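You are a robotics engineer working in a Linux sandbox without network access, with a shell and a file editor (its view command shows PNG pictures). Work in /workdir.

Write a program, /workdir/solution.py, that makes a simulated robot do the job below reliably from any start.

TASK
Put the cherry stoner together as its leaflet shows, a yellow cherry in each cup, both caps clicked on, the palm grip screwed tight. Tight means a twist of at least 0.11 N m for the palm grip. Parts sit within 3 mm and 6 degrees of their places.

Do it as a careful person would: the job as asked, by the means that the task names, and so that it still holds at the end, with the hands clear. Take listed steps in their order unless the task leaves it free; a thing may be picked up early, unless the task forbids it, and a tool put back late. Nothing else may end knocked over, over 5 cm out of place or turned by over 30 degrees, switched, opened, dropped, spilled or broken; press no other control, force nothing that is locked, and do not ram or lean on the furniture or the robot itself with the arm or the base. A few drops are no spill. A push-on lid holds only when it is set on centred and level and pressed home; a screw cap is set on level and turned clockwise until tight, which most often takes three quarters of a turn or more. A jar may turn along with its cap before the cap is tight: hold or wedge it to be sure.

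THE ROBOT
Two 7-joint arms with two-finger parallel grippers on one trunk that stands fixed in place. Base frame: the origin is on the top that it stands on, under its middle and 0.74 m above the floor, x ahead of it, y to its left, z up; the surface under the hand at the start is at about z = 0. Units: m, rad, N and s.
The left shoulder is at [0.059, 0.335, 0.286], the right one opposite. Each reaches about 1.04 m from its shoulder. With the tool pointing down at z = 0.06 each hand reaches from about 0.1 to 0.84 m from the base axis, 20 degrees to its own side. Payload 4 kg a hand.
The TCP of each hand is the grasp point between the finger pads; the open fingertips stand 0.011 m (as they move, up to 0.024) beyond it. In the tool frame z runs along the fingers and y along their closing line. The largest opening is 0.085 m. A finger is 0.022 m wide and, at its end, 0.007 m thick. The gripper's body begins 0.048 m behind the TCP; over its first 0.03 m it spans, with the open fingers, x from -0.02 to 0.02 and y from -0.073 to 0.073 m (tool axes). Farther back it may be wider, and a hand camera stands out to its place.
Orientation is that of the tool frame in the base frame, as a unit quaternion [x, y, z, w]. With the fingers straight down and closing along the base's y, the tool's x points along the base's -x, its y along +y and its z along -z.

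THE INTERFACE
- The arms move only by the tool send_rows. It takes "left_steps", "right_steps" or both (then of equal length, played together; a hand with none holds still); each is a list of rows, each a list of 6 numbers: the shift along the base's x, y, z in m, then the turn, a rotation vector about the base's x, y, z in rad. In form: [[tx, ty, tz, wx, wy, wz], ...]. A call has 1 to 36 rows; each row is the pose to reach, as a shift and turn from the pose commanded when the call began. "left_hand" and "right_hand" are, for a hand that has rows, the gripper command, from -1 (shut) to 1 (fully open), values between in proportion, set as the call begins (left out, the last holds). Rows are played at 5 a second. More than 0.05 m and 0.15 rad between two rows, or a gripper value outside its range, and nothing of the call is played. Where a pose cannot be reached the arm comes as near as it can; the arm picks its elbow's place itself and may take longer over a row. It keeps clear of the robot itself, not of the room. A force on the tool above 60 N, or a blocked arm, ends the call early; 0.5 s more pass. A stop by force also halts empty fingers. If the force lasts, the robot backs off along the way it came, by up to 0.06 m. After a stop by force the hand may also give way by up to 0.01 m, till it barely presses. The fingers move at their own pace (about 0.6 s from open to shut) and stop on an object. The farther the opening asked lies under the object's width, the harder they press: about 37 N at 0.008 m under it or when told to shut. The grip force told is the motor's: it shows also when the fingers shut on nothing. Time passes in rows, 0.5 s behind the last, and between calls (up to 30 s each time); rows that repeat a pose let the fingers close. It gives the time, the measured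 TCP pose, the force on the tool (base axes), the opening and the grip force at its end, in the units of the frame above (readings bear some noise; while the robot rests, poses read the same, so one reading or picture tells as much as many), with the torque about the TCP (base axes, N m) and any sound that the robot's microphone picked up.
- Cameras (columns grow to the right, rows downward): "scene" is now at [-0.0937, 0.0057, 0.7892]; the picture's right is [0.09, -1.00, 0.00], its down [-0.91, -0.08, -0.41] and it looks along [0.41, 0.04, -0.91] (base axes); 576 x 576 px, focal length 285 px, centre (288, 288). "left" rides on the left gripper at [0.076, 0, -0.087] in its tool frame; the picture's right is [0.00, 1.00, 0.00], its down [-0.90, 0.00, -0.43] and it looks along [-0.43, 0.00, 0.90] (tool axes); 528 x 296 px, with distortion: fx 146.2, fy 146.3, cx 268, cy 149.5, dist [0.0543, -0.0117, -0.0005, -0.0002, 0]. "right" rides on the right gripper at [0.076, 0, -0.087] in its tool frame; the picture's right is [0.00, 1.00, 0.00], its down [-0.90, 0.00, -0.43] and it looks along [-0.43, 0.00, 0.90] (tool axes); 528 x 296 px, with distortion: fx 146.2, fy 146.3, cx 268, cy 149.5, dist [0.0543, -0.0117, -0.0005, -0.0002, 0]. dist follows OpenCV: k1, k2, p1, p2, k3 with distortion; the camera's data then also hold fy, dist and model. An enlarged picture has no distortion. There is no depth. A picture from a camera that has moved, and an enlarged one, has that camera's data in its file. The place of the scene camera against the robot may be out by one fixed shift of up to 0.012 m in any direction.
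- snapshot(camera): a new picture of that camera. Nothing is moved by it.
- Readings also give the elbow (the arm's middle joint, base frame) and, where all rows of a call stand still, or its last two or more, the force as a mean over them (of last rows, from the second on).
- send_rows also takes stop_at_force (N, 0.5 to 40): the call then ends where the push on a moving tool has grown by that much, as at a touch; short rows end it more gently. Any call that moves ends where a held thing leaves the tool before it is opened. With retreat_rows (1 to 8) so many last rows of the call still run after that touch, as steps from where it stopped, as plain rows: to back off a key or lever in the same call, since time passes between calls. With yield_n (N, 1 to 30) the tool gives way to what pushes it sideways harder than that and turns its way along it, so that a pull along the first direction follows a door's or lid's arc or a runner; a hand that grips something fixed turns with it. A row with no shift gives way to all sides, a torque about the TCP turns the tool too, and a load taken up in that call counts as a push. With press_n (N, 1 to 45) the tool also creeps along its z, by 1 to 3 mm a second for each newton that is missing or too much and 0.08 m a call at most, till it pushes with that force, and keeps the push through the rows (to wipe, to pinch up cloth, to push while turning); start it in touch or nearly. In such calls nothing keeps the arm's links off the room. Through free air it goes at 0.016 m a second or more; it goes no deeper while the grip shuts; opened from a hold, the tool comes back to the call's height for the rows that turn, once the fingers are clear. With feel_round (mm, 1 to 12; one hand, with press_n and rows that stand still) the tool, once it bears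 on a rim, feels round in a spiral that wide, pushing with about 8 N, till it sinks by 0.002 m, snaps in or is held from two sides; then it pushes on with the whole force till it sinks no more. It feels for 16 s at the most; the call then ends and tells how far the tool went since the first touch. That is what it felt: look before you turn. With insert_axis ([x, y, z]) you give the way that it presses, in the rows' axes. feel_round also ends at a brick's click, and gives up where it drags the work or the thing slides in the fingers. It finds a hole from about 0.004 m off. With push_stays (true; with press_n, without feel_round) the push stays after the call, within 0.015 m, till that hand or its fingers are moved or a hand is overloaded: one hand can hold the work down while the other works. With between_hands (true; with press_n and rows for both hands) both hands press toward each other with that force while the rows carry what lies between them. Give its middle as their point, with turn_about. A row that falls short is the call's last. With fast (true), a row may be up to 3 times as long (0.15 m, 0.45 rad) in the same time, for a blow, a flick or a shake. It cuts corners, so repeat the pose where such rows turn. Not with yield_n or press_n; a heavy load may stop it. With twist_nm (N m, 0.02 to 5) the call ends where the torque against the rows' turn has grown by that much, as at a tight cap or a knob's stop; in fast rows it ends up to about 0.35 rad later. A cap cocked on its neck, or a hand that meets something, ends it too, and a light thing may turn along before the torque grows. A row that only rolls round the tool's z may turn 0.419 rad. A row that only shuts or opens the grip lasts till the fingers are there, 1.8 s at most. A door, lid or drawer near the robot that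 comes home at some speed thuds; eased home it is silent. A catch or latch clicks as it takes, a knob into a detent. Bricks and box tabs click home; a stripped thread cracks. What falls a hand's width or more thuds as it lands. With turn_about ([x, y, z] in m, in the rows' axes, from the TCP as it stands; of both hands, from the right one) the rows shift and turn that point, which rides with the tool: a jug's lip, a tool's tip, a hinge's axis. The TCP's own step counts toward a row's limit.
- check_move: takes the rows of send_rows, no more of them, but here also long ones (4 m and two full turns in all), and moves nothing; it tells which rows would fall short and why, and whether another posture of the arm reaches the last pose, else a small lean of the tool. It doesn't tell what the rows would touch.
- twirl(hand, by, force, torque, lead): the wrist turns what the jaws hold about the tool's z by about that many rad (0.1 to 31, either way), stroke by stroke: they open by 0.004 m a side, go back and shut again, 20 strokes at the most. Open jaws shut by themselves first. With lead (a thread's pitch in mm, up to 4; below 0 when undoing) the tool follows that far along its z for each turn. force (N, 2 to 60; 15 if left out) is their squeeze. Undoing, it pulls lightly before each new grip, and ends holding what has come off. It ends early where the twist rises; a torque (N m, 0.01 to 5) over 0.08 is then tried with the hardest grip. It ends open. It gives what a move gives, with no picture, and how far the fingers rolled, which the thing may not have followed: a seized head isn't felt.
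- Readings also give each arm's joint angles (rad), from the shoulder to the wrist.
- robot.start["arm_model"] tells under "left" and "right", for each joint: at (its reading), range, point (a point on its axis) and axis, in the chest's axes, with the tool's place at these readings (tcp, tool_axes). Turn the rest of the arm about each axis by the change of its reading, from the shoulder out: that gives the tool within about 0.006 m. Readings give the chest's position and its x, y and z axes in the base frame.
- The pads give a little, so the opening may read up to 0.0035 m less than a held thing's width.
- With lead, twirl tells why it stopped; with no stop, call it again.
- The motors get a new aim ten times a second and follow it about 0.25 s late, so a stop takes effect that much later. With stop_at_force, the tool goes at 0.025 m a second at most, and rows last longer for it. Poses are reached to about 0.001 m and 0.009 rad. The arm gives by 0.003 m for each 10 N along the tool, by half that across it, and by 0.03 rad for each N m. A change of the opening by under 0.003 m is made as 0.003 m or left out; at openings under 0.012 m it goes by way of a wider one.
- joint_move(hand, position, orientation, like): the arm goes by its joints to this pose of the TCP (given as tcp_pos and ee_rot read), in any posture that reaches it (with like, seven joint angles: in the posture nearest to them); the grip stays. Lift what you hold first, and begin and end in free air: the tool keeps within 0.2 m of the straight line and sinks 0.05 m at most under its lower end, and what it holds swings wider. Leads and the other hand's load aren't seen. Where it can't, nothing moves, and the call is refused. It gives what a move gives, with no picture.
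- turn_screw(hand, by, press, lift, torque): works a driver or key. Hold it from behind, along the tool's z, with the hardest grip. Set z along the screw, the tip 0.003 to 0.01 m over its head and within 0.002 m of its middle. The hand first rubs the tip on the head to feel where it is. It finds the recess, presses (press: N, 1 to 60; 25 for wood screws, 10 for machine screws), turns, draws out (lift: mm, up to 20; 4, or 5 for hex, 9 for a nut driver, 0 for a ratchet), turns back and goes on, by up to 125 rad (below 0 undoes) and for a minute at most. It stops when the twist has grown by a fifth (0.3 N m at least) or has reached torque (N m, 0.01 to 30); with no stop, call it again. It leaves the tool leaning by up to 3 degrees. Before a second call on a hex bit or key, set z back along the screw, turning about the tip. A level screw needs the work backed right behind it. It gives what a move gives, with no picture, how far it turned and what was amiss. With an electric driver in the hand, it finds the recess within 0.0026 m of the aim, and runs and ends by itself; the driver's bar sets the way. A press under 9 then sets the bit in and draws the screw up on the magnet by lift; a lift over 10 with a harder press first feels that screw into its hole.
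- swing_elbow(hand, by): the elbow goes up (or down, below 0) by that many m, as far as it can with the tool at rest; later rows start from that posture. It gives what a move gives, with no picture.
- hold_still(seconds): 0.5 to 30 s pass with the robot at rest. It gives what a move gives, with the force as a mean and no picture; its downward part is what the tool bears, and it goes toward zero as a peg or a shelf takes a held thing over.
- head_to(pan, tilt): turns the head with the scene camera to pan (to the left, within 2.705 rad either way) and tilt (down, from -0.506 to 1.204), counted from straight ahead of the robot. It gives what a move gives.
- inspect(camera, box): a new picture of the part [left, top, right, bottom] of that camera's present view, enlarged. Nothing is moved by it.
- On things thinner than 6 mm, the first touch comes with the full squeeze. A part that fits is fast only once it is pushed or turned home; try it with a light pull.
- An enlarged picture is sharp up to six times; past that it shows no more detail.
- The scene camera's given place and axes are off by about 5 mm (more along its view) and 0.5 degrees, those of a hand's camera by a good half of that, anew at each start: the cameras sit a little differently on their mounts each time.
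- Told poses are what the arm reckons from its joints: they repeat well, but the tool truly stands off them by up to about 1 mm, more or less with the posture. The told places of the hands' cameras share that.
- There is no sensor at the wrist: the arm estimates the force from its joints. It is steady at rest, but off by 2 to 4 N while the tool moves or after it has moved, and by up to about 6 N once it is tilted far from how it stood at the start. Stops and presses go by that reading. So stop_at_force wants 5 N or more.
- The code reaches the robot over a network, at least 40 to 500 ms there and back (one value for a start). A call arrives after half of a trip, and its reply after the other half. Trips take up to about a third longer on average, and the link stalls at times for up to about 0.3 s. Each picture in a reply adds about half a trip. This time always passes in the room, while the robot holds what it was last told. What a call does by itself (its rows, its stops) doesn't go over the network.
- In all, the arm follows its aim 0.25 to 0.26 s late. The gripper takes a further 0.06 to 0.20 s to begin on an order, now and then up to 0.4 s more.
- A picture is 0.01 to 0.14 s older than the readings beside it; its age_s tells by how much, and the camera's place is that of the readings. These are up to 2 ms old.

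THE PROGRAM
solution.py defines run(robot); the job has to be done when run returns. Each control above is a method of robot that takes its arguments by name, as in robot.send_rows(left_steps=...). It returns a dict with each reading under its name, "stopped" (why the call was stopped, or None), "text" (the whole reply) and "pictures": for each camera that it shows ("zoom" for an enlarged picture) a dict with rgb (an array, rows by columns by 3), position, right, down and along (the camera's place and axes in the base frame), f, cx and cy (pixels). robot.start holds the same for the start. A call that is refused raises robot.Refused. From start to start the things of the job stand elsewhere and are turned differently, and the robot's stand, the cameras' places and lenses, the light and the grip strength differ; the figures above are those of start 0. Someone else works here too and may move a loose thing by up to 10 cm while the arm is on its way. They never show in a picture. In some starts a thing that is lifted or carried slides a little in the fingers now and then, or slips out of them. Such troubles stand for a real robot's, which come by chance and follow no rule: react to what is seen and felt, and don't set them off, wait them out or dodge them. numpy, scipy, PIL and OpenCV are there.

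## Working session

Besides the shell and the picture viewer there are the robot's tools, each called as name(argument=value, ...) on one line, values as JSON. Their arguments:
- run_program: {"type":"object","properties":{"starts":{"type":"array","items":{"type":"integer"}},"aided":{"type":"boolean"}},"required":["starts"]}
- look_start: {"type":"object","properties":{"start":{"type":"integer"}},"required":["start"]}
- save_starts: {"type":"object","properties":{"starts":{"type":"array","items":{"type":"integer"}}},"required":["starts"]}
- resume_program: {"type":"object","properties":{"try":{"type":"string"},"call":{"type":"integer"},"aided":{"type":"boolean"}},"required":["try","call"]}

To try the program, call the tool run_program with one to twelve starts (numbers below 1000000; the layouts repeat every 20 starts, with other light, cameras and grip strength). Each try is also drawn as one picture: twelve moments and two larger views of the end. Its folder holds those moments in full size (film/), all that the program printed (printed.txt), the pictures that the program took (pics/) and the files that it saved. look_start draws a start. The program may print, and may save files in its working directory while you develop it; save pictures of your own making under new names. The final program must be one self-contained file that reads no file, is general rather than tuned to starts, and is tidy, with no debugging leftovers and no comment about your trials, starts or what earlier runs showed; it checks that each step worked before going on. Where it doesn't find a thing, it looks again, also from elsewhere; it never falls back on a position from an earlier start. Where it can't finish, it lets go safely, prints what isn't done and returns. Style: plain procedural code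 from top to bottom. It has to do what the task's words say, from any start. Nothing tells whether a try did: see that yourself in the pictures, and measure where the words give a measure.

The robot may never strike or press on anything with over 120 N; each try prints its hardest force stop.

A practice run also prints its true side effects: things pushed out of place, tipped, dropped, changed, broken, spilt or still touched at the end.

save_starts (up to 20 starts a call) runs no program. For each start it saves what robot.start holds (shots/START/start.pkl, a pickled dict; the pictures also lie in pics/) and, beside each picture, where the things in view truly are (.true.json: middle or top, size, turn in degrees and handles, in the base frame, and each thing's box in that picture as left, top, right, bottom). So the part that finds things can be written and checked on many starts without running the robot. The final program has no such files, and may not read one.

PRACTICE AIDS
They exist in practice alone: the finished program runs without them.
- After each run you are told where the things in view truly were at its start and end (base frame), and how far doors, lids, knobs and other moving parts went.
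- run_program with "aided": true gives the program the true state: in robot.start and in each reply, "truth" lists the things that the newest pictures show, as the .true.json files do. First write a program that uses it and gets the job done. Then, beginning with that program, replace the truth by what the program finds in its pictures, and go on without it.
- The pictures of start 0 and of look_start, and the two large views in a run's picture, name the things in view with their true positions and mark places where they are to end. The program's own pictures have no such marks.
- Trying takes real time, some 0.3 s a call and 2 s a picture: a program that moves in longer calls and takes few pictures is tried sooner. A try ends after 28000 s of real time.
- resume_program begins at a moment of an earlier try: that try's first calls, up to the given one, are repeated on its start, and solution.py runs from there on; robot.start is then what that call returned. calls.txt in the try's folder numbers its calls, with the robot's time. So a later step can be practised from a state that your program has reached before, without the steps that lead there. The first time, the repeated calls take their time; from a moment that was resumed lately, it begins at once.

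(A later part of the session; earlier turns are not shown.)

```bash
cd /workdir && cat src/40_finding.py src/60_looking.py
```

```text
# ---------------------------------------------------------------- finding things

def likeness(picture, look):
    """How much each pixel looks like a material, from 0 to 1."""
    if look != picture.look:
        light, red, yellow = cv2.split(picture.tints)
        colour = 1 + (red + 0.5 * yellow) / float(picture.wood[1] + 0.5 * picture.wood[2])
        grey = ramp(colour, 0.85, 0.3)
        hue = red - 0.45 * yellow
        scarlet = ramp(hue, 0.3, 0.9)
        if look == "red":
            image = scarlet
        elif look == "grey":
            image = grey * ramp(light, -1.2, -0.7)
        elif look == "white":
            image = grey * ramp(light, -0.4, 0.25)
        elif look == "black":
            image = np.maximum(ramp(light, -0.45, -1.2) * (1 - scarlet), grey * ramp(light, 0.2, -0.6))
        elif look == "fruit":
            image = ramp(light + 2.9 * red + 0.8 * yellow, 0.15, 0.65) * (1 - scarlet)
        elif look == "wire":
            green = np.ascontiguousarray(picture.rgb[..., 1])
            fine = np.abs(np.log((green + 12.0) / (cv2.medianBlur(green, 9) + 12.0)))
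            image = ramp(cv2.blur(np.minimum(fine, 0.3), (5, 5)), 0.04, 0.13) * ramp(cv2.blur(colour, (5, 5)), 1.1, 0.8)
            image = cv2.morphologyEx(image, cv2.MORPH_OPEN, np.ones((5, 5), np.uint8))
        elif look == "beech":
            image = ramp(cv2.blur(hue, (3, 3)), -0.02, 0.06) * ramp(hue, 0.2, 0.12) * (1 - grey)
        else:
            image = np.maximum(ramp(np.abs(hue), 0.15, 0.25), ramp(colour, 1.3, 1.5))
            image = np.maximum(image, ramp(light, -0.9, -1.2))
        picture.look, picture.likeness = look, image.astype(np.float32)
    return picture.likeness


def agreed(pictures, look, area, height):
    """The likeness over a level patch, averaged over the pictures that see it."""
    total = sum(from_above(picture, likeness(picture, look) * picture.clear, area, height) for picture in pictures)
    return total / (0.2 + sum(from_above(picture, picture.clear, area, height) for picture in pictures))


def template(faces, step):
    """A filter that answers to these faces, seen from above, standing out from their surroundings."""
    half = int(np.linalg.norm(np.vstack(faces)[:, :2], axis=1).max() / step) + 6
    mask = np.zeros((2 * half + 1, 2 * half + 1), np.uint8)
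    for face in faces:
        corners = (16 * (face[:, 1::-1] / step + half)).round().astype(np.int32)
        cv2.fillConvexPoly(mask, cv2.convexHull(corners), 1, shift=4)
    gaps = cv2.distanceTransform(1 - mask, cv2.DIST_L2, 3)
    margin = (gaps > 1.5) & (gaps < 4.5)
    return (mask / mask.sum() - 1.4 * margin / margin.sum()).astype(np.float32)


def propose(seen, pictures, area):
    """Likely poses of a thing within a patch of the table, each with its score."""
    levels = {}
    for face in seen.faces:
        face = apply(seen.rest, face)
        for offset in (-0.02, 0, 0.02) if np.ptp(face[:, 2]) > 0.05 else (0,):
            levels.setdefault(round(face[:, 2].mean() + offset, 3), []).append(face)
    steps = int(seen.turns * max(8, np.abs(seen.faces[0]).max() / 0.0025))
    best, choice = np.zeros(area.shape, np.float32), np.zeros(area.shape + (2,))
    for floor in seen.floors:
        maps = {height: agreed(pictures, seen.look, area, floor + height) for height in levels}
        for yaw in np.linspace(0, seen.turns * np.pi, max(steps, 1), endpoint=False):
            score = np.mean([cv2.filter2D(maps[height], -1,
                                          template([apply(turn(z=yaw), face) for face in faces], area.step))
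                             for height, faces in levels.items()], axis=0)
            choice[score > best] = floor, yaw
            best = np.maximum(best, score)
    return [(best[i, j], flat_pose(*area.low + area.step * np.array([i, j]), *choice[i, j]) @ seen.rest)
            for i, j in np.argwhere((best == ndimage.maximum_filter(best, 9)) & (best > 0.08))]


def rim(picture, piece, spacing):
    """Points along the outline that a convex piece shows in a picture, and the way outward at each."""
    eye = camera_pose(picture)
    order = cv2.convexHull(project(picture, piece).astype(np.float32), returnPoints=False)[:, 0]
    corners = piece[np.r_[order, order[0]]]
    sides = np.diff(corners, axis=0)
    lengths = np.linalg.norm(np.cross(sides, unit(corners[1:] - eye[:3, 3])), axis=1) + 1e-9
    ends = np.cumsum(lengths)
    steps = np.arange(spacing / 2, ends[-1], spacing)
    side = np.searchsorted(ends, steps)
    points = corners[side + 1] - sides[side] * ((ends[side] - steps) / lengths[side])[:, None]
    normals = unit(np.cross(sides[side], points - eye[:3, 3]))
    return points, normals * np.sign((normals * (points - piece.mean(0))).sum(1, keepdims=True))


def sample(picture, image, points):
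    pixels = np.clip(project(picture, points), -1e4, 1e4).astype(np.float32)
    return cv2.remap(image, pixels, None, cv2.INTER_LINEAR)


def marked(picture, mask, points):
    return sample(picture, mask.view(np.uint8), points[None])[0] > 0


def edges(picture, seen, pose, frame, spread, reach):
    """Looks across a thing's expected outline for the true one, as far as its pose leaves room for.

    Gives a row for each point of the outline: how it moves outward with shifts and turns about the
    frame, how far out the edge lies, the edge's strength, and its distance from the camera.
    """
    eye = camera_pose(picture)
    rims = []
    for index, piece in enumerate(seen.faces + seen.holes):
        piece = apply(pose, piece)
        if apply(inverse(eye), piece)[:, 2].min() > 0.005:
            points, normals = rim(picture, piece, 0.002)
            rims.append(np.hstack([points, normals if index < len(seen.faces) else -normals]))
    rims = np.vstack(rims + [np.zeros((1, 6))])
    rims = rims[marked(picture, picture.clear, rims[:, :3])]
    if len(seen.faces) > 1 and len(rims):
        whole = paint(picture, [apply(pose, face) for face in seen.faces])
        rims = rims[~marked(picture, whole, rims[:, :3] + 0.002 * rims[:, 3:])]
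    if len(rims) < 4:
        return np.zeros((0, 9))
    points, normals = rims[:, :3], rims[:, 3:]
    slopes = np.hstack([normals @ frame[:3, :3], np.cross(points - frame[:3, 3], normals) @ frame[:3, :3]])
    ranges = np.linalg.norm(points - eye[:3, 3], axis=1, keepdims=True)
    reach = np.minimum(reach, 0.0018 + 2 * np.linalg.norm(slopes * spread, axis=1, keepdims=True))
    offsets = np.linspace(-1, 1, 25) * reach
    stride = np.maximum(1.2 * ranges / picture.f, reach / 12)
    inner, outer = (points[:, None] + normals[:, None] * (offsets + way * stride)[..., None] for way in (-1, 1))
    strength = np.linalg.norm(sample(picture, picture.tints, inner) - sample(picture, picture.tints, outer), axis=2)
    strength = 0.3 * np.tanh(strength / 0.3)
    image = likeness(picture, seen.look)
    strength += np.maximum(sample(picture, image, inner) - sample(picture, image, outer), -0.1)
    strength *= np.exp(-0.5 * (offsets / reach)**2) * (sample(picture, picture.clear.view(np.uint8), outer) > 0)
    top = strength.max(1, keepdims=True)
    peak = np.take_along_axis(offsets, strength.argmax(1)[:, None], 1)
    weights = np.maximum(strength - 0.6 * top, 1e-9) * (np.abs(offsets - peak) < reach / 3)
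    return np.column_stack([slopes, (weights * offsets).sum(1) / weights.sum(1), np.maximum(top, 0), ranges])


def fit(seen, pose, pictures, frame, spread, reaches=(0.006, 0.004, 0.003, 0.002, 0.002)):
    """Shifts and turns a pose about a frame until the thing's outline lies on the edges in the pictures.

    The spread tells how far it may be off along and about each axis of the frame. Also tells how
    well the outline then matches, from 0 to 1.
    """
    prior = np.diag(np.r_[np.maximum(spread, 1e-6), 0.0005]**-2)
    values = np.zeros(7)
    start = inverse(frame) @ pose
    for reach in reaches:
        found = [edges(picture, seen, pose, frame, spread, reach) for picture in pictures]
        rows = np.vstack(found + [np.zeros((0, 9))])
        slopes, (offsets, strengths, ranges) = np.column_stack([rows[:, :6], np.ones(len(rows))]), rows[:, 6:].T
        wanted = offsets + slopes[:, :6] @ values[:6]
        trust = ramp(strengths, 0.05, 0.4) / (5 * (0.0003 + 0.0007 * ranges)**2)
        for _ in range(4):
            weights = trust / (1 + ((wanted - slopes @ values) / (reach / 4))**2)
            values = np.linalg.solve(slopes.T * weights @ slopes + prior, slopes.T * weights @ wanted)
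        pose = frame @ shift(*values[:3]) @ turn(*values[3:6]) @ start
    if not len(rows):
        return pose, 0.0
    hits = (np.abs(wanted - slopes @ values) < 0.001) * ramp(strengths, 0.15, 0.5)
    eyes = np.repeat([picture.told[:3, 3] for picture in pictures], [len(part) for part in found], axis=0)
    views = np.unique(eyes.round(2), axis=0, return_inverse=True)[1].ravel()
    shares = np.bincount(views, hits) / (np.bincount(views) + 8)
    return pose, (np.sort(shares)[-3:].mean() + hits.sum() / (len(hits) + 8)) / 2


def boxes_round(pieces):
    """The middles and half sizes of the boxes round these pieces."""
    lows, highs = np.array([(piece.min(0), piece.max(0)) for piece in pieces]).transpose(1, 0, 2)
    return (lows + highs) / 2, (highs - lows) / 2


def least_gap(boxes, points):
    """How near the points come to the boxes; below 0 inside."""
    excess = np.abs(points.T[:, None] - boxes[0].T[..., None]) - boxes[1].T[..., None]
    deepest = excess.max(0).min()
    return deepest if deepest < 0 else np.sqrt((np.maximum(excess, 0)**2).sum(0).min())


def resting_as(seen, pose):
    """A thing on the table; its step is set once it is mounted, and it is fast once it needs no more work."""
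    return SimpleNamespace(kind=seen.kind, seen=seen, pose=pose, step=None, fast=False)


def middle(thing):
    return apply(thing.pose, SOLIDS[thing.kind][0].mean(0))


def taken(points, things):
    """Whether any of these points lies within one of the things, or among the clutter."""
    return (any(least_gap(boxes_round(SOLIDS[thing.kind]), apply(inverse(thing.pose), points)) < 0
                for thing in things)
            or np.any(np.linalg.norm(S.clutter - points.mean(0)[:2], axis=1) < 0.012))


def core(kind, pose):
    """Points well inside a thing."""
    piece = apply(pose, SOLIDS[kind][0])
    return np.vstack([piece.mean(0), 0.4 * piece.mean(0) + 0.6 * piece])


def floor_under(place, known):
    """The height of the flat top that lies under a point."""
    tops = [apply(thing.pose, SOLIDS[thing.kind][0])[:, 2].max() for thing in known
            if thing.kind in ("base", "plate", "cherry holder", "spring holder", "bar holder")
            and least_gap(boxes_round(SOLIDS[thing.kind][:1]), apply(inverse(thing.pose), [place]) * [1, 1, 0]) < 0.001]
    return max([top for top in tops if top < place[2]], default=0.0)


def pin_down(seen, pose, pictures, known):
    """A thing with its pose refined from a rough one, and with how well it matches the pictures."""
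    thing = resting_as(seen, pose)
    pictures = [picture for picture in pictures
                if marked(picture, picture.clear, apply(pose, SKINS[seen.kind][::5])).any()]
    spin = (seen.turns > 0) * (0.3 if seen.kind in FASTENED else 0.1)
    tilt = 0.03 * (seen.kind in ("plate", "bar"))
    thing.pose, thing.match = fit(seen, pose, pictures, shift(*middle(thing)), [0.005] * 3 + [tilt, tilt, spin])
    upright = thing.pose @ inverse(seen.rest)
    floor = floor_under(middle(thing), known)
    level = flat_pose(*upright[:2, 3], floor, yaw_of(upright)) @ seen.rest
    corners = SOLIDS[seen.kind][0]
    if not tilt or np.abs(apply(level, corners) - apply(thing.pose, corners)).max() < 0.004:
        sink = 0.002 * (seen.kind == "cherry" and floor > 0)
        thing.pose, thing.match = fit(seen, level, pictures, shift(*middle(thing)), [0.005, 0.005, sink, 0, 0, spin],
                                      (0.004, 0.002, 0.002))
    return thing


def bore_evidence(pose, pictures):
    """How well a cap's pose agrees with the dark bore showing at its open end, and not at the other."""
    evidence, weight = 0.0, 0.3
    for picture, (z, sign) in itertools.product(pictures, ((0, 1), (19, -1))):
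        points = apply(pose, np.vstack([ring(1.5, z, count=8), ring(7, z, count=8)]))
        facing = sign * unit(points[0] - picture.told[:3, 3]) @ pose[:3, 2]
        if facing > 0.3 and marked(picture, picture.clear, points).all():
            redness = sample(picture, picture.tints, points[None])[0] @ [1, 1, 0]
            evidence += facing * sign * (ramp(redness[8:].mean() - redness[:8].mean(), 0.1, 0.5) - 0.5)
            weight += facing
    return evidence / weight


def guesses(kind, count, pictures, area, known):
    """The likeliest ways in which a kind of thing rests, as score, sight and pose.

    A stubby part is sought as a blob, and then tried in all of its resting poses.
    """
    def likeliest(seen):
        proposals = sorted(propose(seen, pictures, area), key=lambda proposal: -proposal[0])
        return itertools.islice((pair for pair in proposals if not taken(core(kind, pair[1]), known)), count)

    sights = [seen for seen in SIGHTS if seen.kind == kind]
    if kind not in FASTENED:
        return [(score, seen, pose) for seen in sights for score, pose in likeliest(seen)]
    blob = sight(kind, sights[0].look, 0, [ball(sights[0].pinch[0] / 2 - 1)], floors=RAISED)
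    return [(score, seen, pose @ turn(z=yaw) @ seen.rest) for score, pose in likeliest(blob)
            for seen in sights for yaw in np.arange(8 if seen.turns else 1) * np.pi / 4]


def search(kind, count, pictures, area, known):
    """Up to so many things of a kind that the pictures show within a patch, besides the known ones."""
    candidates = []
    for score, seen, pose in guesses(kind, count + 4, pictures, area, known):
        thing = pin_down(seen, pose, pictures, known)
        if kind in FASTENED and thing.match > 0.5:
            thing = pin_down(seen, thing.pose, pictures, known)
        thing.merit = thing.match + score + (0.5 * bore_evidence(thing.pose, pictures) if kind == "cap" else 0)
        candidates.append(thing)
    found = []
    for thing in sorted(candidates, key=lambda thing: -thing.merit):
        if thing.merit > thing.seen.least and len(found) < count and not taken(core(kind, thing.pose), known + found):
            found.append(thing)
    return found


def find_clutter(pictures, area, known):
    """Spots where something else stands that is tall and not of wood."""
    pictures = without(pictures, known)
    solid = np.min([agreed(pictures, "gaudy", area, height) for height in (0.02, 0.045, 0.07)], axis=0)
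    solid = ndimage.binary_dilation(ndimage.binary_erosion(solid > 0.7, iterations=4), iterations=9)
    return np.argwhere(solid[::5, ::5]) * 5 * area.step + area.low


# ---------------------------------------------------------------- looking the table over

# Places of view for the left hand, mirrored for the right: x, y from the base, z, yaw and lean in degrees.
VIEWPOINTS = [(0.46, 0.36, 0.31, 0, 15), (0.42, 0.25, 0.24, 90, 0), (0.41, 0.17, 0.24, 180, 0),
              (0.42, 0.2, 0.31, 235, -12)]
MORE_VIEWPOINTS = [(0.33, 0.14, 0.24, 200, -10), (0.38, 0.36, 0.26, 170, -15), (0.44, 0.2, 0.3, 40, 10),
                   (0.42, 0.15, 0.3, -30, 10)]

# How far a thing may be off, along and about its axes.
ON_THE_TABLE = (0.003, 0.003, 0.0012, 0, 0, 0.03)
IN_THE_AIR = (0.003, 0.003, 0.0015, 0, 0.005, 0.03)


def home(hand):
    return tool_pose([0.445, SIDE[hand] * 0.6, 0.33], SIDE[hand] * 2.0)


def move_both(goals):
    play({hand: trace(hand, [S.aim[hand], goals(hand)]) + [goals(hand)] for hand in HANDS}, gap=0.085)


def clear_the_view():
    if S.busy_hand:
        with suppress(Setback):
            go_home(S.busy_hand)
    move_both(lambda hand: raised(S.aim[hand], max(0, 0.32 - S.aim[hand][2, 3])))
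    move_both(home)
    for hand in HANDS:
        if distance(tool(hand), home(hand)) > 0.01 or np.abs(joints(hand) - postures(hand, home(hand)))[3:].max() > 0.6:
            jump(hand, home(hand))
    S.busy_hand = None


def scene_view():
    tile = block((-190, 190), (-190, 190), (0,))
    return [picture for x, y in itertools.product((0.17, 0.52), (-0.48, -0.16, 0.16, 0.48))
            for picture in photograph("scene", tile + [x, y, 0])]


def hand_views(viewpoints, centre):
    views = []
    for x, y, z, yaw, lean in viewpoints:
        move_both(lambda hand: tool_pose([x, centre + SIDE[hand] * y, z], SIDE[hand] * np.radians(yaw), np.radians(lean)))
        views += [[enlarge(hand, [u, v, u + 212, v + 119]) for u in (64, 260) for v in (0, 100)] for hand in HANDS]
    return views


def find_base(pictures, area, mounted):
    """The base, where it was or else wherever it is now; a setback without it."""
    if mounted:
        with suppress(Setback):
            confirm(S.base, without(pictures, mounted))
            return
    bases = search("base", 1, pictures, area, [])
    if not bases:
        raise Setback("the base cannot be found")
    S.base = bases[0]
    yaw = S.base_yaw + (yaw_of(S.base.pose) - S.base_yaw + np.pi / 2) % np.pi - np.pi / 2
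    S.base.pose, S.base_yaw = flat_pose(*S.base.pose[:2, 3], 0, yaw), yaw


def take_stock(pictures, area, mounted):
    """Finds everything on the table, and checks the mounted parts that no long part covers."""
    S.clutter = np.zeros((0, 2))
    find_base(pictures, area, mounted)
    for thing in mounted:
        thing.pose = S.base.pose @ thing.step.seat
    S.things = [S.base]
    for thing in mounted:
        above = [other for other in mounted if other.pose[2, 3] > thing.pose[2, 3]]
        covered = above and any(other.kind in LONG for other in above + [thing])
        if thing.kind in FASTENED or covered or in_place(thing, without(pictures, above)):
            S.things.append(thing)
    for kind in ("tray", "plate", "leaflet", "bar", "cherry holder", "spring holder", "bar holder",
                 "palm grip", "cap", "cherry", "spring"):
        if kind == "cherry holder":
            S.clutter = find_clutter(pictures, area, S.things)
        bars = [bar for bar in loose("bar") if bar.seen.upright]
        if kind == "bar holder" and bars:
            S.things.append(SimpleNamespace(kind="hidden bar holder", step=None,
                                            pose=flat_pose(*bars[0].pose[:2, 3], 0, yaw_of(bars[0].pose))))
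        elif shortfall(kind):
            S.things += search(kind, shortfall(kind), pictures, area, S.things)
    for step in open_steps():
        thing = resting_as(UPRIGHT[step.kind], S.base.pose @ step.seat)
        if shortfall(step.kind) and step.kind == S.last_kind and in_place(thing, pictures):
            count_as_mounted(thing, step)


def count_as_mounted(thing, step):
    thing.seen, thing.pose, thing.step = UPRIGHT[thing.kind], S.base.pose @ step.seat, step
    thing.fast = thing.fast or thing.kind not in FASTENED
    if not any(other is thing for other in S.things):
        S.things.append(thing)


def open_steps():
    return [step for step in STEPS if not any(thing.step is step for thing in S.things)]


def shortfall(kind):
    return PARTS.get(kind, 1) - sum(thing.kind == kind for thing in S.things)


def loose(*kinds):
    return [thing for thing in S.things if thing.kind in (kinds or PARTS) and not thing.step]


def survey():
    """Looks the whole table over with all cameras, and from more places while a part is missing."""
    mounted = [thing for thing in S.things if thing.step]
    clear_the_view()
    views = [scene_view()]
    S.clutter = np.zeros((0, 2))
    bases = search("base", 1, views[0], grid([0.1, -0.45], np.array([0.65, 0.45]), 0.002), [])
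    centre = np.clip(bases[0].pose[1, 3], -0.2, 0.2) if bases else 0.0
    for viewpoints in (VIEWPOINTS, MORE_VIEWPOINTS):
        views += hand_views(viewpoints, centre)
        clear_the_view()
        if not S.calibrated:
            for hand in HANDS:
                align_readings(hand, views)
            calibrate(views, grid([0.03, centre - 0.55], np.array([0.66, centre + 0.55]), 0.001))
            S.calibrated = True
        take_stock(sum(views, []), grid([-0.04, centre - 0.6], np.array([0.76, centre + 0.56]), 0.002), mounted)
        if not any(shortfall(kind) for kind in PARTS):
            break


def close_ups(kind, pose, cameras):
    """Pictures of the place where a thing should be; two from a hand's camera if the thing is long."""
    corners = np.vstack(SOLIDS[kind])
    (x0, y0, z0), (x1, y1, z1) = 1000 * corners.min(0) - 12, 1000 * corners.max(0) + 12
    pictures = []
    for camera in cameras:
        for span in ((x0, 10), (-10, x1)) if x1 > 90 and camera != "scene" else ((x0, x1),):
            pictures += photograph(camera, apply(pose, block(span, (y0, y1), (z0, z1))))
    return pictures


def confirm(thing, pictures, spread=ON_THE_TABLE):
    """Refines where a thing is; a setback if it is not there any more."""
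    frame = thing.pose @ inverse(thing.seen.rest)
    frame[:3, 3] = middle(thing)
    pose, match = fit(thing.seen, thing.pose, pictures, frame, spread * np.r_[[1] * 5, thing.seen.turns > 0])
    if match < 0.3 or distance(pose, thing.pose) > 0.007:
        raise Setback(f"the {thing.kind} is not where it was")
    thing.pose = raised(pose, thing.pose[2, 3] - pose[2, 3]) if spread is ON_THE_TABLE else pose


def sight_base(camera):
    """The base's pose as a camera sees it from where it is; a setback if the base is not in its place."""
    base = copy.copy(S.base)
    covering = [thing for thing in S.things if thing.step] + [load.thing for load in S.load.values() if load]
    confirm(base, without(close_ups("base", base.pose, [camera]), covering), (0.0015, 0.0015, 0, 0, 0, 0.03))
    return base.pose


def displacement(kind, first, second):
    """How far apart two poses of a thing are, at its farthest corner."""
    corners = SOLIDS[kind][0]
    return np.linalg.norm(apply(first, corners) - apply(second, corners), axis=1).max()


def in_place(thing, pictures):
    """Whether the pictures show a part in the seat where it is thought to be."""
    pose, match = fit(thing.seen, thing.pose, pictures, thing.pose, [0.0015] * 3 + [0] * 3)
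    return match > 0.3 and distance(pose, thing.pose) < 0.0045
```

```bash
cd /workdir && cat src/50_planning.py src/80_job.py
```

```text
# ---------------------------------------------------------------- planning

HOVER = 0.07
ROOMY = 0.02
ROBOT_SKIN = skin(TRUNK + [rod(66, (0, 700)) + [*shoulder_place(hand), 0] for hand in HANDS], 0.014)
NO_POINTS = np.zeros((0, 3))


def obstacles(but=None):
    """Points on everything that stands on the table, but for one thing."""
    points = [apply(thing.pose, SKINS[thing.kind]) for thing in S.things if thing is not but]
    points += [np.column_stack([S.clutter, np.full(len(S.clutter), height)]) for height in (0.02, 0.06, 0.1, 0.13)]
    return np.vstack(points + [ROBOT_SKIN])


def gripper_skin(pose, gap):
    return apply(pose, skin(gripper_blocks(gap), 0.008))


def clearance(pieces, poses, points, floor=-1.0, enough=ROOMY):
    """The least gap between the points and pieces that move through the poses, up to what is enough.

    The search ends as soon as the gap falls below the floor.
    """
    boxes = boxes_round(pieces)
    centre, half = boxes_round([np.vstack(pieces)])
    least = enough
    for pose in poses:
        local = (points - pose[:3, 3]) @ pose[:3, :3]
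        for axis in (2, 0, 1):
            local = local[np.abs(local[:, axis] - centre[0, axis]) < half[0, axis] + least]
        if len(local):
            least = min(least, least_gap(boxes, local))
        if least < floor:
            break
    return least


def within(points, places, reach):
    """The points that lie over the patch of table round these places."""
    low, high = np.min(places, axis=0)[:2] - reach, np.max(places, axis=0)[:2] + reach
    return points[((points[:, :2] > low) & (points[:, :2] < high)).all(1)]


def lowest(pieces, pose):
    return apply(pose, np.vstack(pieces))[:, 2].min()


def backed_off(pose, by):
    return pose @ shift(z=-by)


def raised(pose, by):
    return shift(z=by) @ pose


def awkwardness(hand, poses):
    """Strain on the joints, with a price on working close by the shoulder or far across."""
    poses = np.asarray(poses)
    wrists = poses[..., :2, 3] - WRIST_TO_TCP * poses[..., :2, 2]
    return (strain(hand, poses) + ramp(np.linalg.norm(wrists - shoulder_place(hand), axis=-1), 0.33, 0.15)
            + 0.6 * ramp(SIDE[hand] * wrists[..., 1], 0.1, -0.5))


def route(hand, start, goal, gap, points, load=None):
    """The stops of the lowest roomy way that goes straight up, across and straight down; None without one.

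    The load is the kind of thing in the hand and its pose in the tool frame.
    """
    points = points[points[:, 2] > 0.07 - ROOMY]
    bodies = [(gripper_blocks(gap), np.eye(4))] + ([(SOLIDS[load[0]], load[1])] if load else [])
    best, best_gap = None, 0.0005
    for detour, height in itertools.product((0, 1, 2), np.arange(0.1, 0.37, 0.015)):
        stops = [raised(pose, max(0, height - pose[2, 3])) for pose in (start, goal)]
        if detour:
            via = stops[detour - 1].copy()
            via[:3, 3] = (stops[0][:3, 3] + stops[1][:3, 3]) / 2 + [0.04, 0, 0]
            stops.insert(1, via)
        poses = trace(hand, stops)
        poses = [pose for pair in zip(stops[:1] + poses, poses) for pose in glide(hand, *pair, fine=3)] + stops[:1]
        if (min(lowest(pieces, pose @ hold) for pieces, hold in bodies for pose in poses) < 0.07
                or any(np.isinf(strain(hand, stop)) for stop in stops if stop[2, 3] < height + 0.001)):
            continue
        least = min(clearance(pieces, [pose @ hold for pose in poses], points, best_gap) for pieces, hold in bodies)
        if least > best_gap:
            best, best_gap = stops, least + 0.001
        if best_gap > ROOMY:
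            break
    return best


def ways_to_hold(seen):
    """Grasps of a resting thing, cheapest first, each with the tool's pose in the frame that it rests in."""
    width, height, beyond = np.array(seen.pinch[:3]) / 1000
    leans = (0, 12, -12, 24, -24, 35, -35, 45, -45) + (() if seen.upright or seen.kind in LONG else (55, 65))
    openings = ((0, 0.018, 0), (0.4, 0.009, 0), (1.2, 0.009, 0.0028), (1.2, 0.009, -0.0028))
    ways = []
    for along, lean, flip in itertools.product(seen.pinch[3], leans, (0,) if seen.upright else (0, np.pi)):
        pose = tool_pose([along / 1000, 0, height], flip, np.radians(lean)) @ shift(z=beyond - tip_depth(width))
        pose = raised(pose, max(0, 0.002 - lowest(gripper_blocks(width), pose)))
        hold = inverse(pose) @ seen.rest
        if seen.kind == "cherry":
            hold = shift(*apply(hold, [0, 0, height])) @ turn(y=np.pi) @ shift(z=-height)
        cost = abs(lean) / 40 + abs(abs(along) - abs(seen.pinch[3][0])) / (30 if seen.turns else 6)
        ways += [SimpleNamespace(cost=cost + price, pose=pose @ shift(y=aside), hold=hold, width=width,
                                 gap=width + spare, lean=lean, style=(along, lean, flip))
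                 for price, spare, aside in openings]
    return sorted(ways, key=lambda way: way.cost)


def spins(seen):
    """The turns about the vertical that leave a resting thing as it is."""
    return np.array([turn(z=yaw) for yaw in np.linspace(0, 2 * np.pi, (24, 2, 1)[seen.turns], endpoint=False)])


def cheapest_pose(hand, poses, prices, gap, points, limit):
    """Of tool poses for taking or leaving a thing, the best one and its cost, if that is below the limit.

    What lies under the fingertips only has to be missed; for all else, a narrow gap has its price.
    """
    costs = prices + awkwardness(hand, np.array([poses, backed_off(poses, HOVER)])).max(0)
    costs += 2 * ramp(poses[:, 2, 2], -0.7, -0.4)
    pieces, best = gripper_blocks(gap), None
    costs[(poses[:, 2, 2] > -0.4) | ((poses[:, 2, :3] @ np.vstack(pieces).T).min(1) + poses[:, 2, 3] < 0.001)] = np.inf
    for pose in S.shunned[hand]:
        costs += 1.5 * (np.abs(poses - pose) < [0.4, 0.4, 0.4, 0.02]).all((1, 2))
    for index in np.argsort(costs):
        if costs[index] >= limit:
            break
        pose = poses[index]
        near = within(points, [pose[:3, 3], apply(pose, [0, 0, -0.4])], 0.13)
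        under = near[:, 2] < lowest(pieces, pose) - 0.001
        least = clearance(pieces, [backed_off(pose, by) for by in (0, 0.02, 0.045, HOVER)], near[~under], 0.0, 0.009)
        cost = costs[index] + ((0.009 - least) / 0.0045)**2
        if least > 0 and cost < limit:
            best, limit = pose, cost
    return best, limit


def best_plan(things, targets, prices=0.0, hands=HANDS, straight=False, beside=NO_POINTS):
    """The cheapest way to take one of these things and leave it at one of the target poses, or None.

    A straight grasp does not lean; the points beside are in the way only while the thing is taken.
    """
    best, limit = None, 8.0
    for thing, hand in sorted(itertools.product(things, hands),
                              key=lambda pair: awkwardness(pair[1], tool_pose(middle(pair[0]), SIDE[pair[1]] * 2.0))):
        points = obstacles(but=thing)
        around = np.vstack([points, beside])
        resting = thing.pose @ inverse(thing.seen.rest) @ spins(thing.seen)
        placings = {}
        for way in ways_to_hold(thing.seen):
            cost = way.cost + 0.1 * (hand != S.busy_hand)
            if cost >= limit or straight and way.lean:
                continue
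            pick, cost = cheapest_pose(hand, resting @ way.pose, cost, way.gap, around, limit)
            if pick is None:
                continue
            if way.style not in placings:
                places = np.array(targets) @ inverse(way.hold)
                placings[way.style] = cheapest_pose(hand, places, prices + 0.15 * (1 - places[:, 0, 0]),
                                                    way.width + 0.009, points, limit)
            place, price = placings[way.style]
            if place is not None and cost + price < limit:
                limit = cost + price - 0.05
                best = SimpleNamespace(thing=thing, hand=hand, way=way, cost=cost + price, place=place,
                                       grasp=inverse(thing.pose) @ pick, offer=None)
        if limit < 0.7:
            break
    return best


def plan_handover(bar, targets):
    """A plan for one hand to take over a lying bar upright, with the other hand's plan to offer it."""
    plans = []
    for giver in HANDS:
        slant = turn(z=np.pi * (giver == "right")) @ turn(x=np.pi / 4) @ shift(z=-0.036)
        meetings = np.array([shift(*place) @ slant
                             for place in itertools.product((0.3, 0.34, 0.38), (-0.04, 0, 0.04), (0.24, 0.28, 0.32))])
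        prices = np.min([awkwardness(OTHER[giver], backed_off(meetings @ tool_pose([0, 0, 0.05], yaw), HOVER))
                         for yaw in (0, np.pi)], axis=0)
        offer = best_plan([bar], meetings, prices, [giver], straight=True)
        if offer:
            offered = resting_as(UPRIGHT["bar"], offer.place @ offer.way.hold)
            plan = best_plan([offered], targets, 0.0, [OTHER[giver]], True, gripper_skin(offer.place, offer.way.gap))
            if plan:
                plan.thing, plan.offer, plan.cost = bar, offer, plan.cost + offer.cost
                plans.append(plan)
    return min(plans, key=lambda plan: plan.cost, default=None)


def plan_mounting(parts, step):
    """The best plan to bring one of these parts to a step's seat, or None."""
    targets = S.base.pose @ step.seat @ spins(UPRIGHT[step.kind])
    if step.kind == "bar" and not parts[0].seen.upright:
        return plan_handover(parts[0], targets)
    return best_plan(parts, targets, straight=step.kind == "palm grip")


def free_spots(thing, seen):
    """Level frames with room around them in which a thing can rest as in the sight, each with a price, best first."""
    if seen is UPRIGHT["bar"]:
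        return [(0.0, raised(holder.pose, 0.01)) for holder in S.things if "bar holder" in holder.kind]
    area = grid([0.12, S.base.pose[1, 3] - 0.38], np.array([0.62, S.base.pose[1, 3] + 0.38]), 0.004)
    cells = ((obstacles(but=thing)[:, :2] - area.low) / area.step).round().astype(int)
    free = np.ones(area.shape, bool)
    free[tuple(cells[((cells >= 0) & (cells < area.shape)).all(1)].T)] = False
    room = ndimage.distance_transform_edt(np.pad(free, 1))[1:-1, 1:-1] * area.step
    outline = apply(seen.rest, SKINS[thing.kind])[::7]
    cells = np.repeat(np.argwhere(room[::4, ::4] > 0.02) * 4, 12 * seen.turns if thing.kind in LONG else 1, axis=0)
    spots = []
    for index, cell in enumerate(cells):
        place, spin = area.low + area.step * cell, turn(z=index * 7 * np.pi / 12)
        spare = ndimage.map_coordinates(room, (apply(spin, outline)[:, :2] / area.step + cell).T, order=0).min()
        if spare > 0.012:
            nearest = min(np.linalg.norm(place - shoulder_place(hand)) for hand in HANDS)
            price = (2 * ramp(spare, 0.045, 0.012) + np.linalg.norm(place - thing.pose[:2, 3])
                     + 20 * max(0, 0.3 - nearest) + 5 * max(0, 0.22 - place[0]))
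            spots.append((price, shift(*place) @ spin))
    return sorted(spots, key=lambda spot: spot[0])[:400]


def with_spins(seen, spots, rest):
    """The poses and prices of a thing that rests on these spots, in all the turns that make no difference to it."""
    poses = np.vstack([frame @ spins(seen) @ rest for _, frame in spots])
    return poses, np.repeat([price for price, _ in spots], len(spins(seen)))


def overturned(part):
    """Whether a part has to be stood up on the table before it can be mounted."""
    return part.kind in FASTENED and not part.seen.upright


def righted(seen):
    """The sight that comes next on the way to standing upright."""
    return UPRIGHT[seen.kind] if seen.rest[2, 2] > -0.5 else LYING[seen.kind]


def release_pose(first, second):
    """The pose in which a part is let go to change from one sight to another; onto its side it topples a little."""
    if second is first or second.upright:
        return second.rest
    height = second.pinch[1] / 1000
    return shift(z=height + 0.001) @ turn(y=0.13) @ shift(z=-height) @ second.rest


def leads_on(seen, frame, step):
    """A plan to mount or to right the part for a step, were it resting on a spot as in the sight; or None."""
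    part = resting_as(seen, frame @ seen.rest)
    if overturned(part):
        return best_plan([part], frame @ spins(UPRIGHT[part.kind]) @ release_pose(seen, righted(seen)))
    return plan_mounting([part], step)


def plan_moving(thing, seen, step):
    """The best plan to leave a thing on a free spot, resting as in the sight; None without one."""
    spots = free_spots(thing, seen)
    if thing.kind == step.kind:
        onward = ((price, frame, leads_on(seen, frame, step)) for price, frame in spots[::5])
        spots = list(itertools.islice(((price + plan.cost / 2, frame) for price, frame, plan in onward if plan), 30))
    return spots and best_plan([thing], *with_spins(seen, spots[:60], release_pose(thing.seen, seen)))
# ---------------------------------------------------------------- the job

def in_the_way(kind, pose, part):
    """The loose things that a long part would meet on its way up from a pose."""
    if kind not in LONG:
        return []
    path = [raised(pose, height) for height in (0.004, 0.012, 0.02, 0.03, 0.045)]
    return [thing for thing in loose() if thing is not part
            and clearance(SOLIDS[kind], path, apply(thing.pose, SKINS[thing.kind])) < 0.0005]


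def move_to_free_spot(options, step):
    """Moves a thing as the first feasible pair of thing and sight says; tells whether there was one."""
    for thing, seen in options:
        plan = plan_moving(thing, seen, step)
        if plan:
            take(plan)
            set_down(plan.hand, plan.place, seen)
            confirm(thing, close_ups(thing.kind, thing.pose, [plan.hand, "scene"]))
            return True
    return False


def work_on(step):
    """Mounts a part, or else moves one thing that hinders that, or stands the part up."""
    parts, S.last_kind = loose(step.kind), step.kind
    if not parts:
        raise Setback(f"no {step.kind} can be found")
    seat = S.base.pose @ step.seat
    hindrances = in_the_way(step.kind, parts[0].pose, parts[0]) + in_the_way(step.kind, seat, parts[0])
    if move_to_free_spot([(thing, thing.seen) for thing in hindrances], step):
        return
    ready = [part for part in parts if not overturned(part)]
    plan = ready and plan_mounting(ready, step)
    if plan:
        mount(plan, step)
        return
    options = [(part, righted(part.seen)) for part in parts if overturned(part)]
    neighbours = [thing for thing in loose() if thing.kind != step.kind and distance(thing.pose, parts[0].pose) < 0.08]
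    if not move_to_free_spot(options + [(thing, thing.seen) for thing in parts + neighbours], step):
        raise Setback(f"the {step.kind} cannot be reached")


def not_fast():
    return [thing for thing in S.things if thing.step and not thing.fast]


def put_away(hand):
    """Sets the held thing down on a free spot or, failing that, on whatever is under it."""
    load = S.load[hand]
    seen = load.thing.seen
    spots = free_spots(load.thing, seen)[:60]
    if spots:
        poses, prices = with_spins(seen, spots, seen.rest)
        place, _ = cheapest_pose(hand, poses @ inverse(load.hold), prices, load.width + 0.009,
                                 obstacles(but=load.thing), 8.0)
        with suppress(Setback):
            if place is not None:
                set_down(hand, place, seen)
    if has_something(hand):
        creep(hand, raised(S.aim[hand], -lowest(SOLIDS[load.thing.kind], S.aim[hand] @ load.hold)))


def free_hands():
    """After a setback: sets down what a hand still holds, and backs both hands off."""
    for hand in HANDS:
        if has_something(hand):
            put_away(hand)
        if S.load[hand]:
            with suppress(Setback):
                let_go(hand)
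        elif tool(hand)[2, 3] < 0.2:
            creep(hand, backed_off(S.aim[hand], 0.05))


def begin(robot):
    S.robot, S.reading, S.lens = robot, robot.start, robot.start["pictures"]
    S.mount = {camera: np.eye(4) for camera in S.lens}
    S.wood = {camera: np.array([4.9, 0.27, 0.55]) for camera in S.lens}
    S.reading_offset = dict.fromkeys(HANDS, np.zeros((2, 3)))
    S.aim, S.aim_count, S.load = {}, {}, dict.fromkeys(HANDS)
    S.shunned = {hand: [] for hand in HANDS}
    S.things, S.base_yaw, S.calibrated, S.sounds = [], np.pi / 2, False, ""
    S.busy_hand = S.last_try = S.last_kind = None
    for hand in HANDS:
        forget_aim(hand)


def run(robot):
    begin(robot)
    for _ in range(14):
        try:
            S.last_try = None
            survey()
            if S.last_kind in FASTENED:
                for part in loose(S.last_kind):
                    examine(part)
            for _ in range(40):
                if not_fast():
                    fasten(not_fast()[0])
                elif open_steps():
                    work_on(open_steps()[0])
            break
        except Setback as setback:
            print(f"Setback: {setback}.")
            if S.last_try:
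                S.shunned[S.last_try[0]].append(S.last_try[1])
            free_hands()
    clear_the_view()
    undone = [thing.kind for thing in not_fast()] + [step.kind for step in open_steps()]
    if undone:
        print("Not done:", ", ".join(undone))
```

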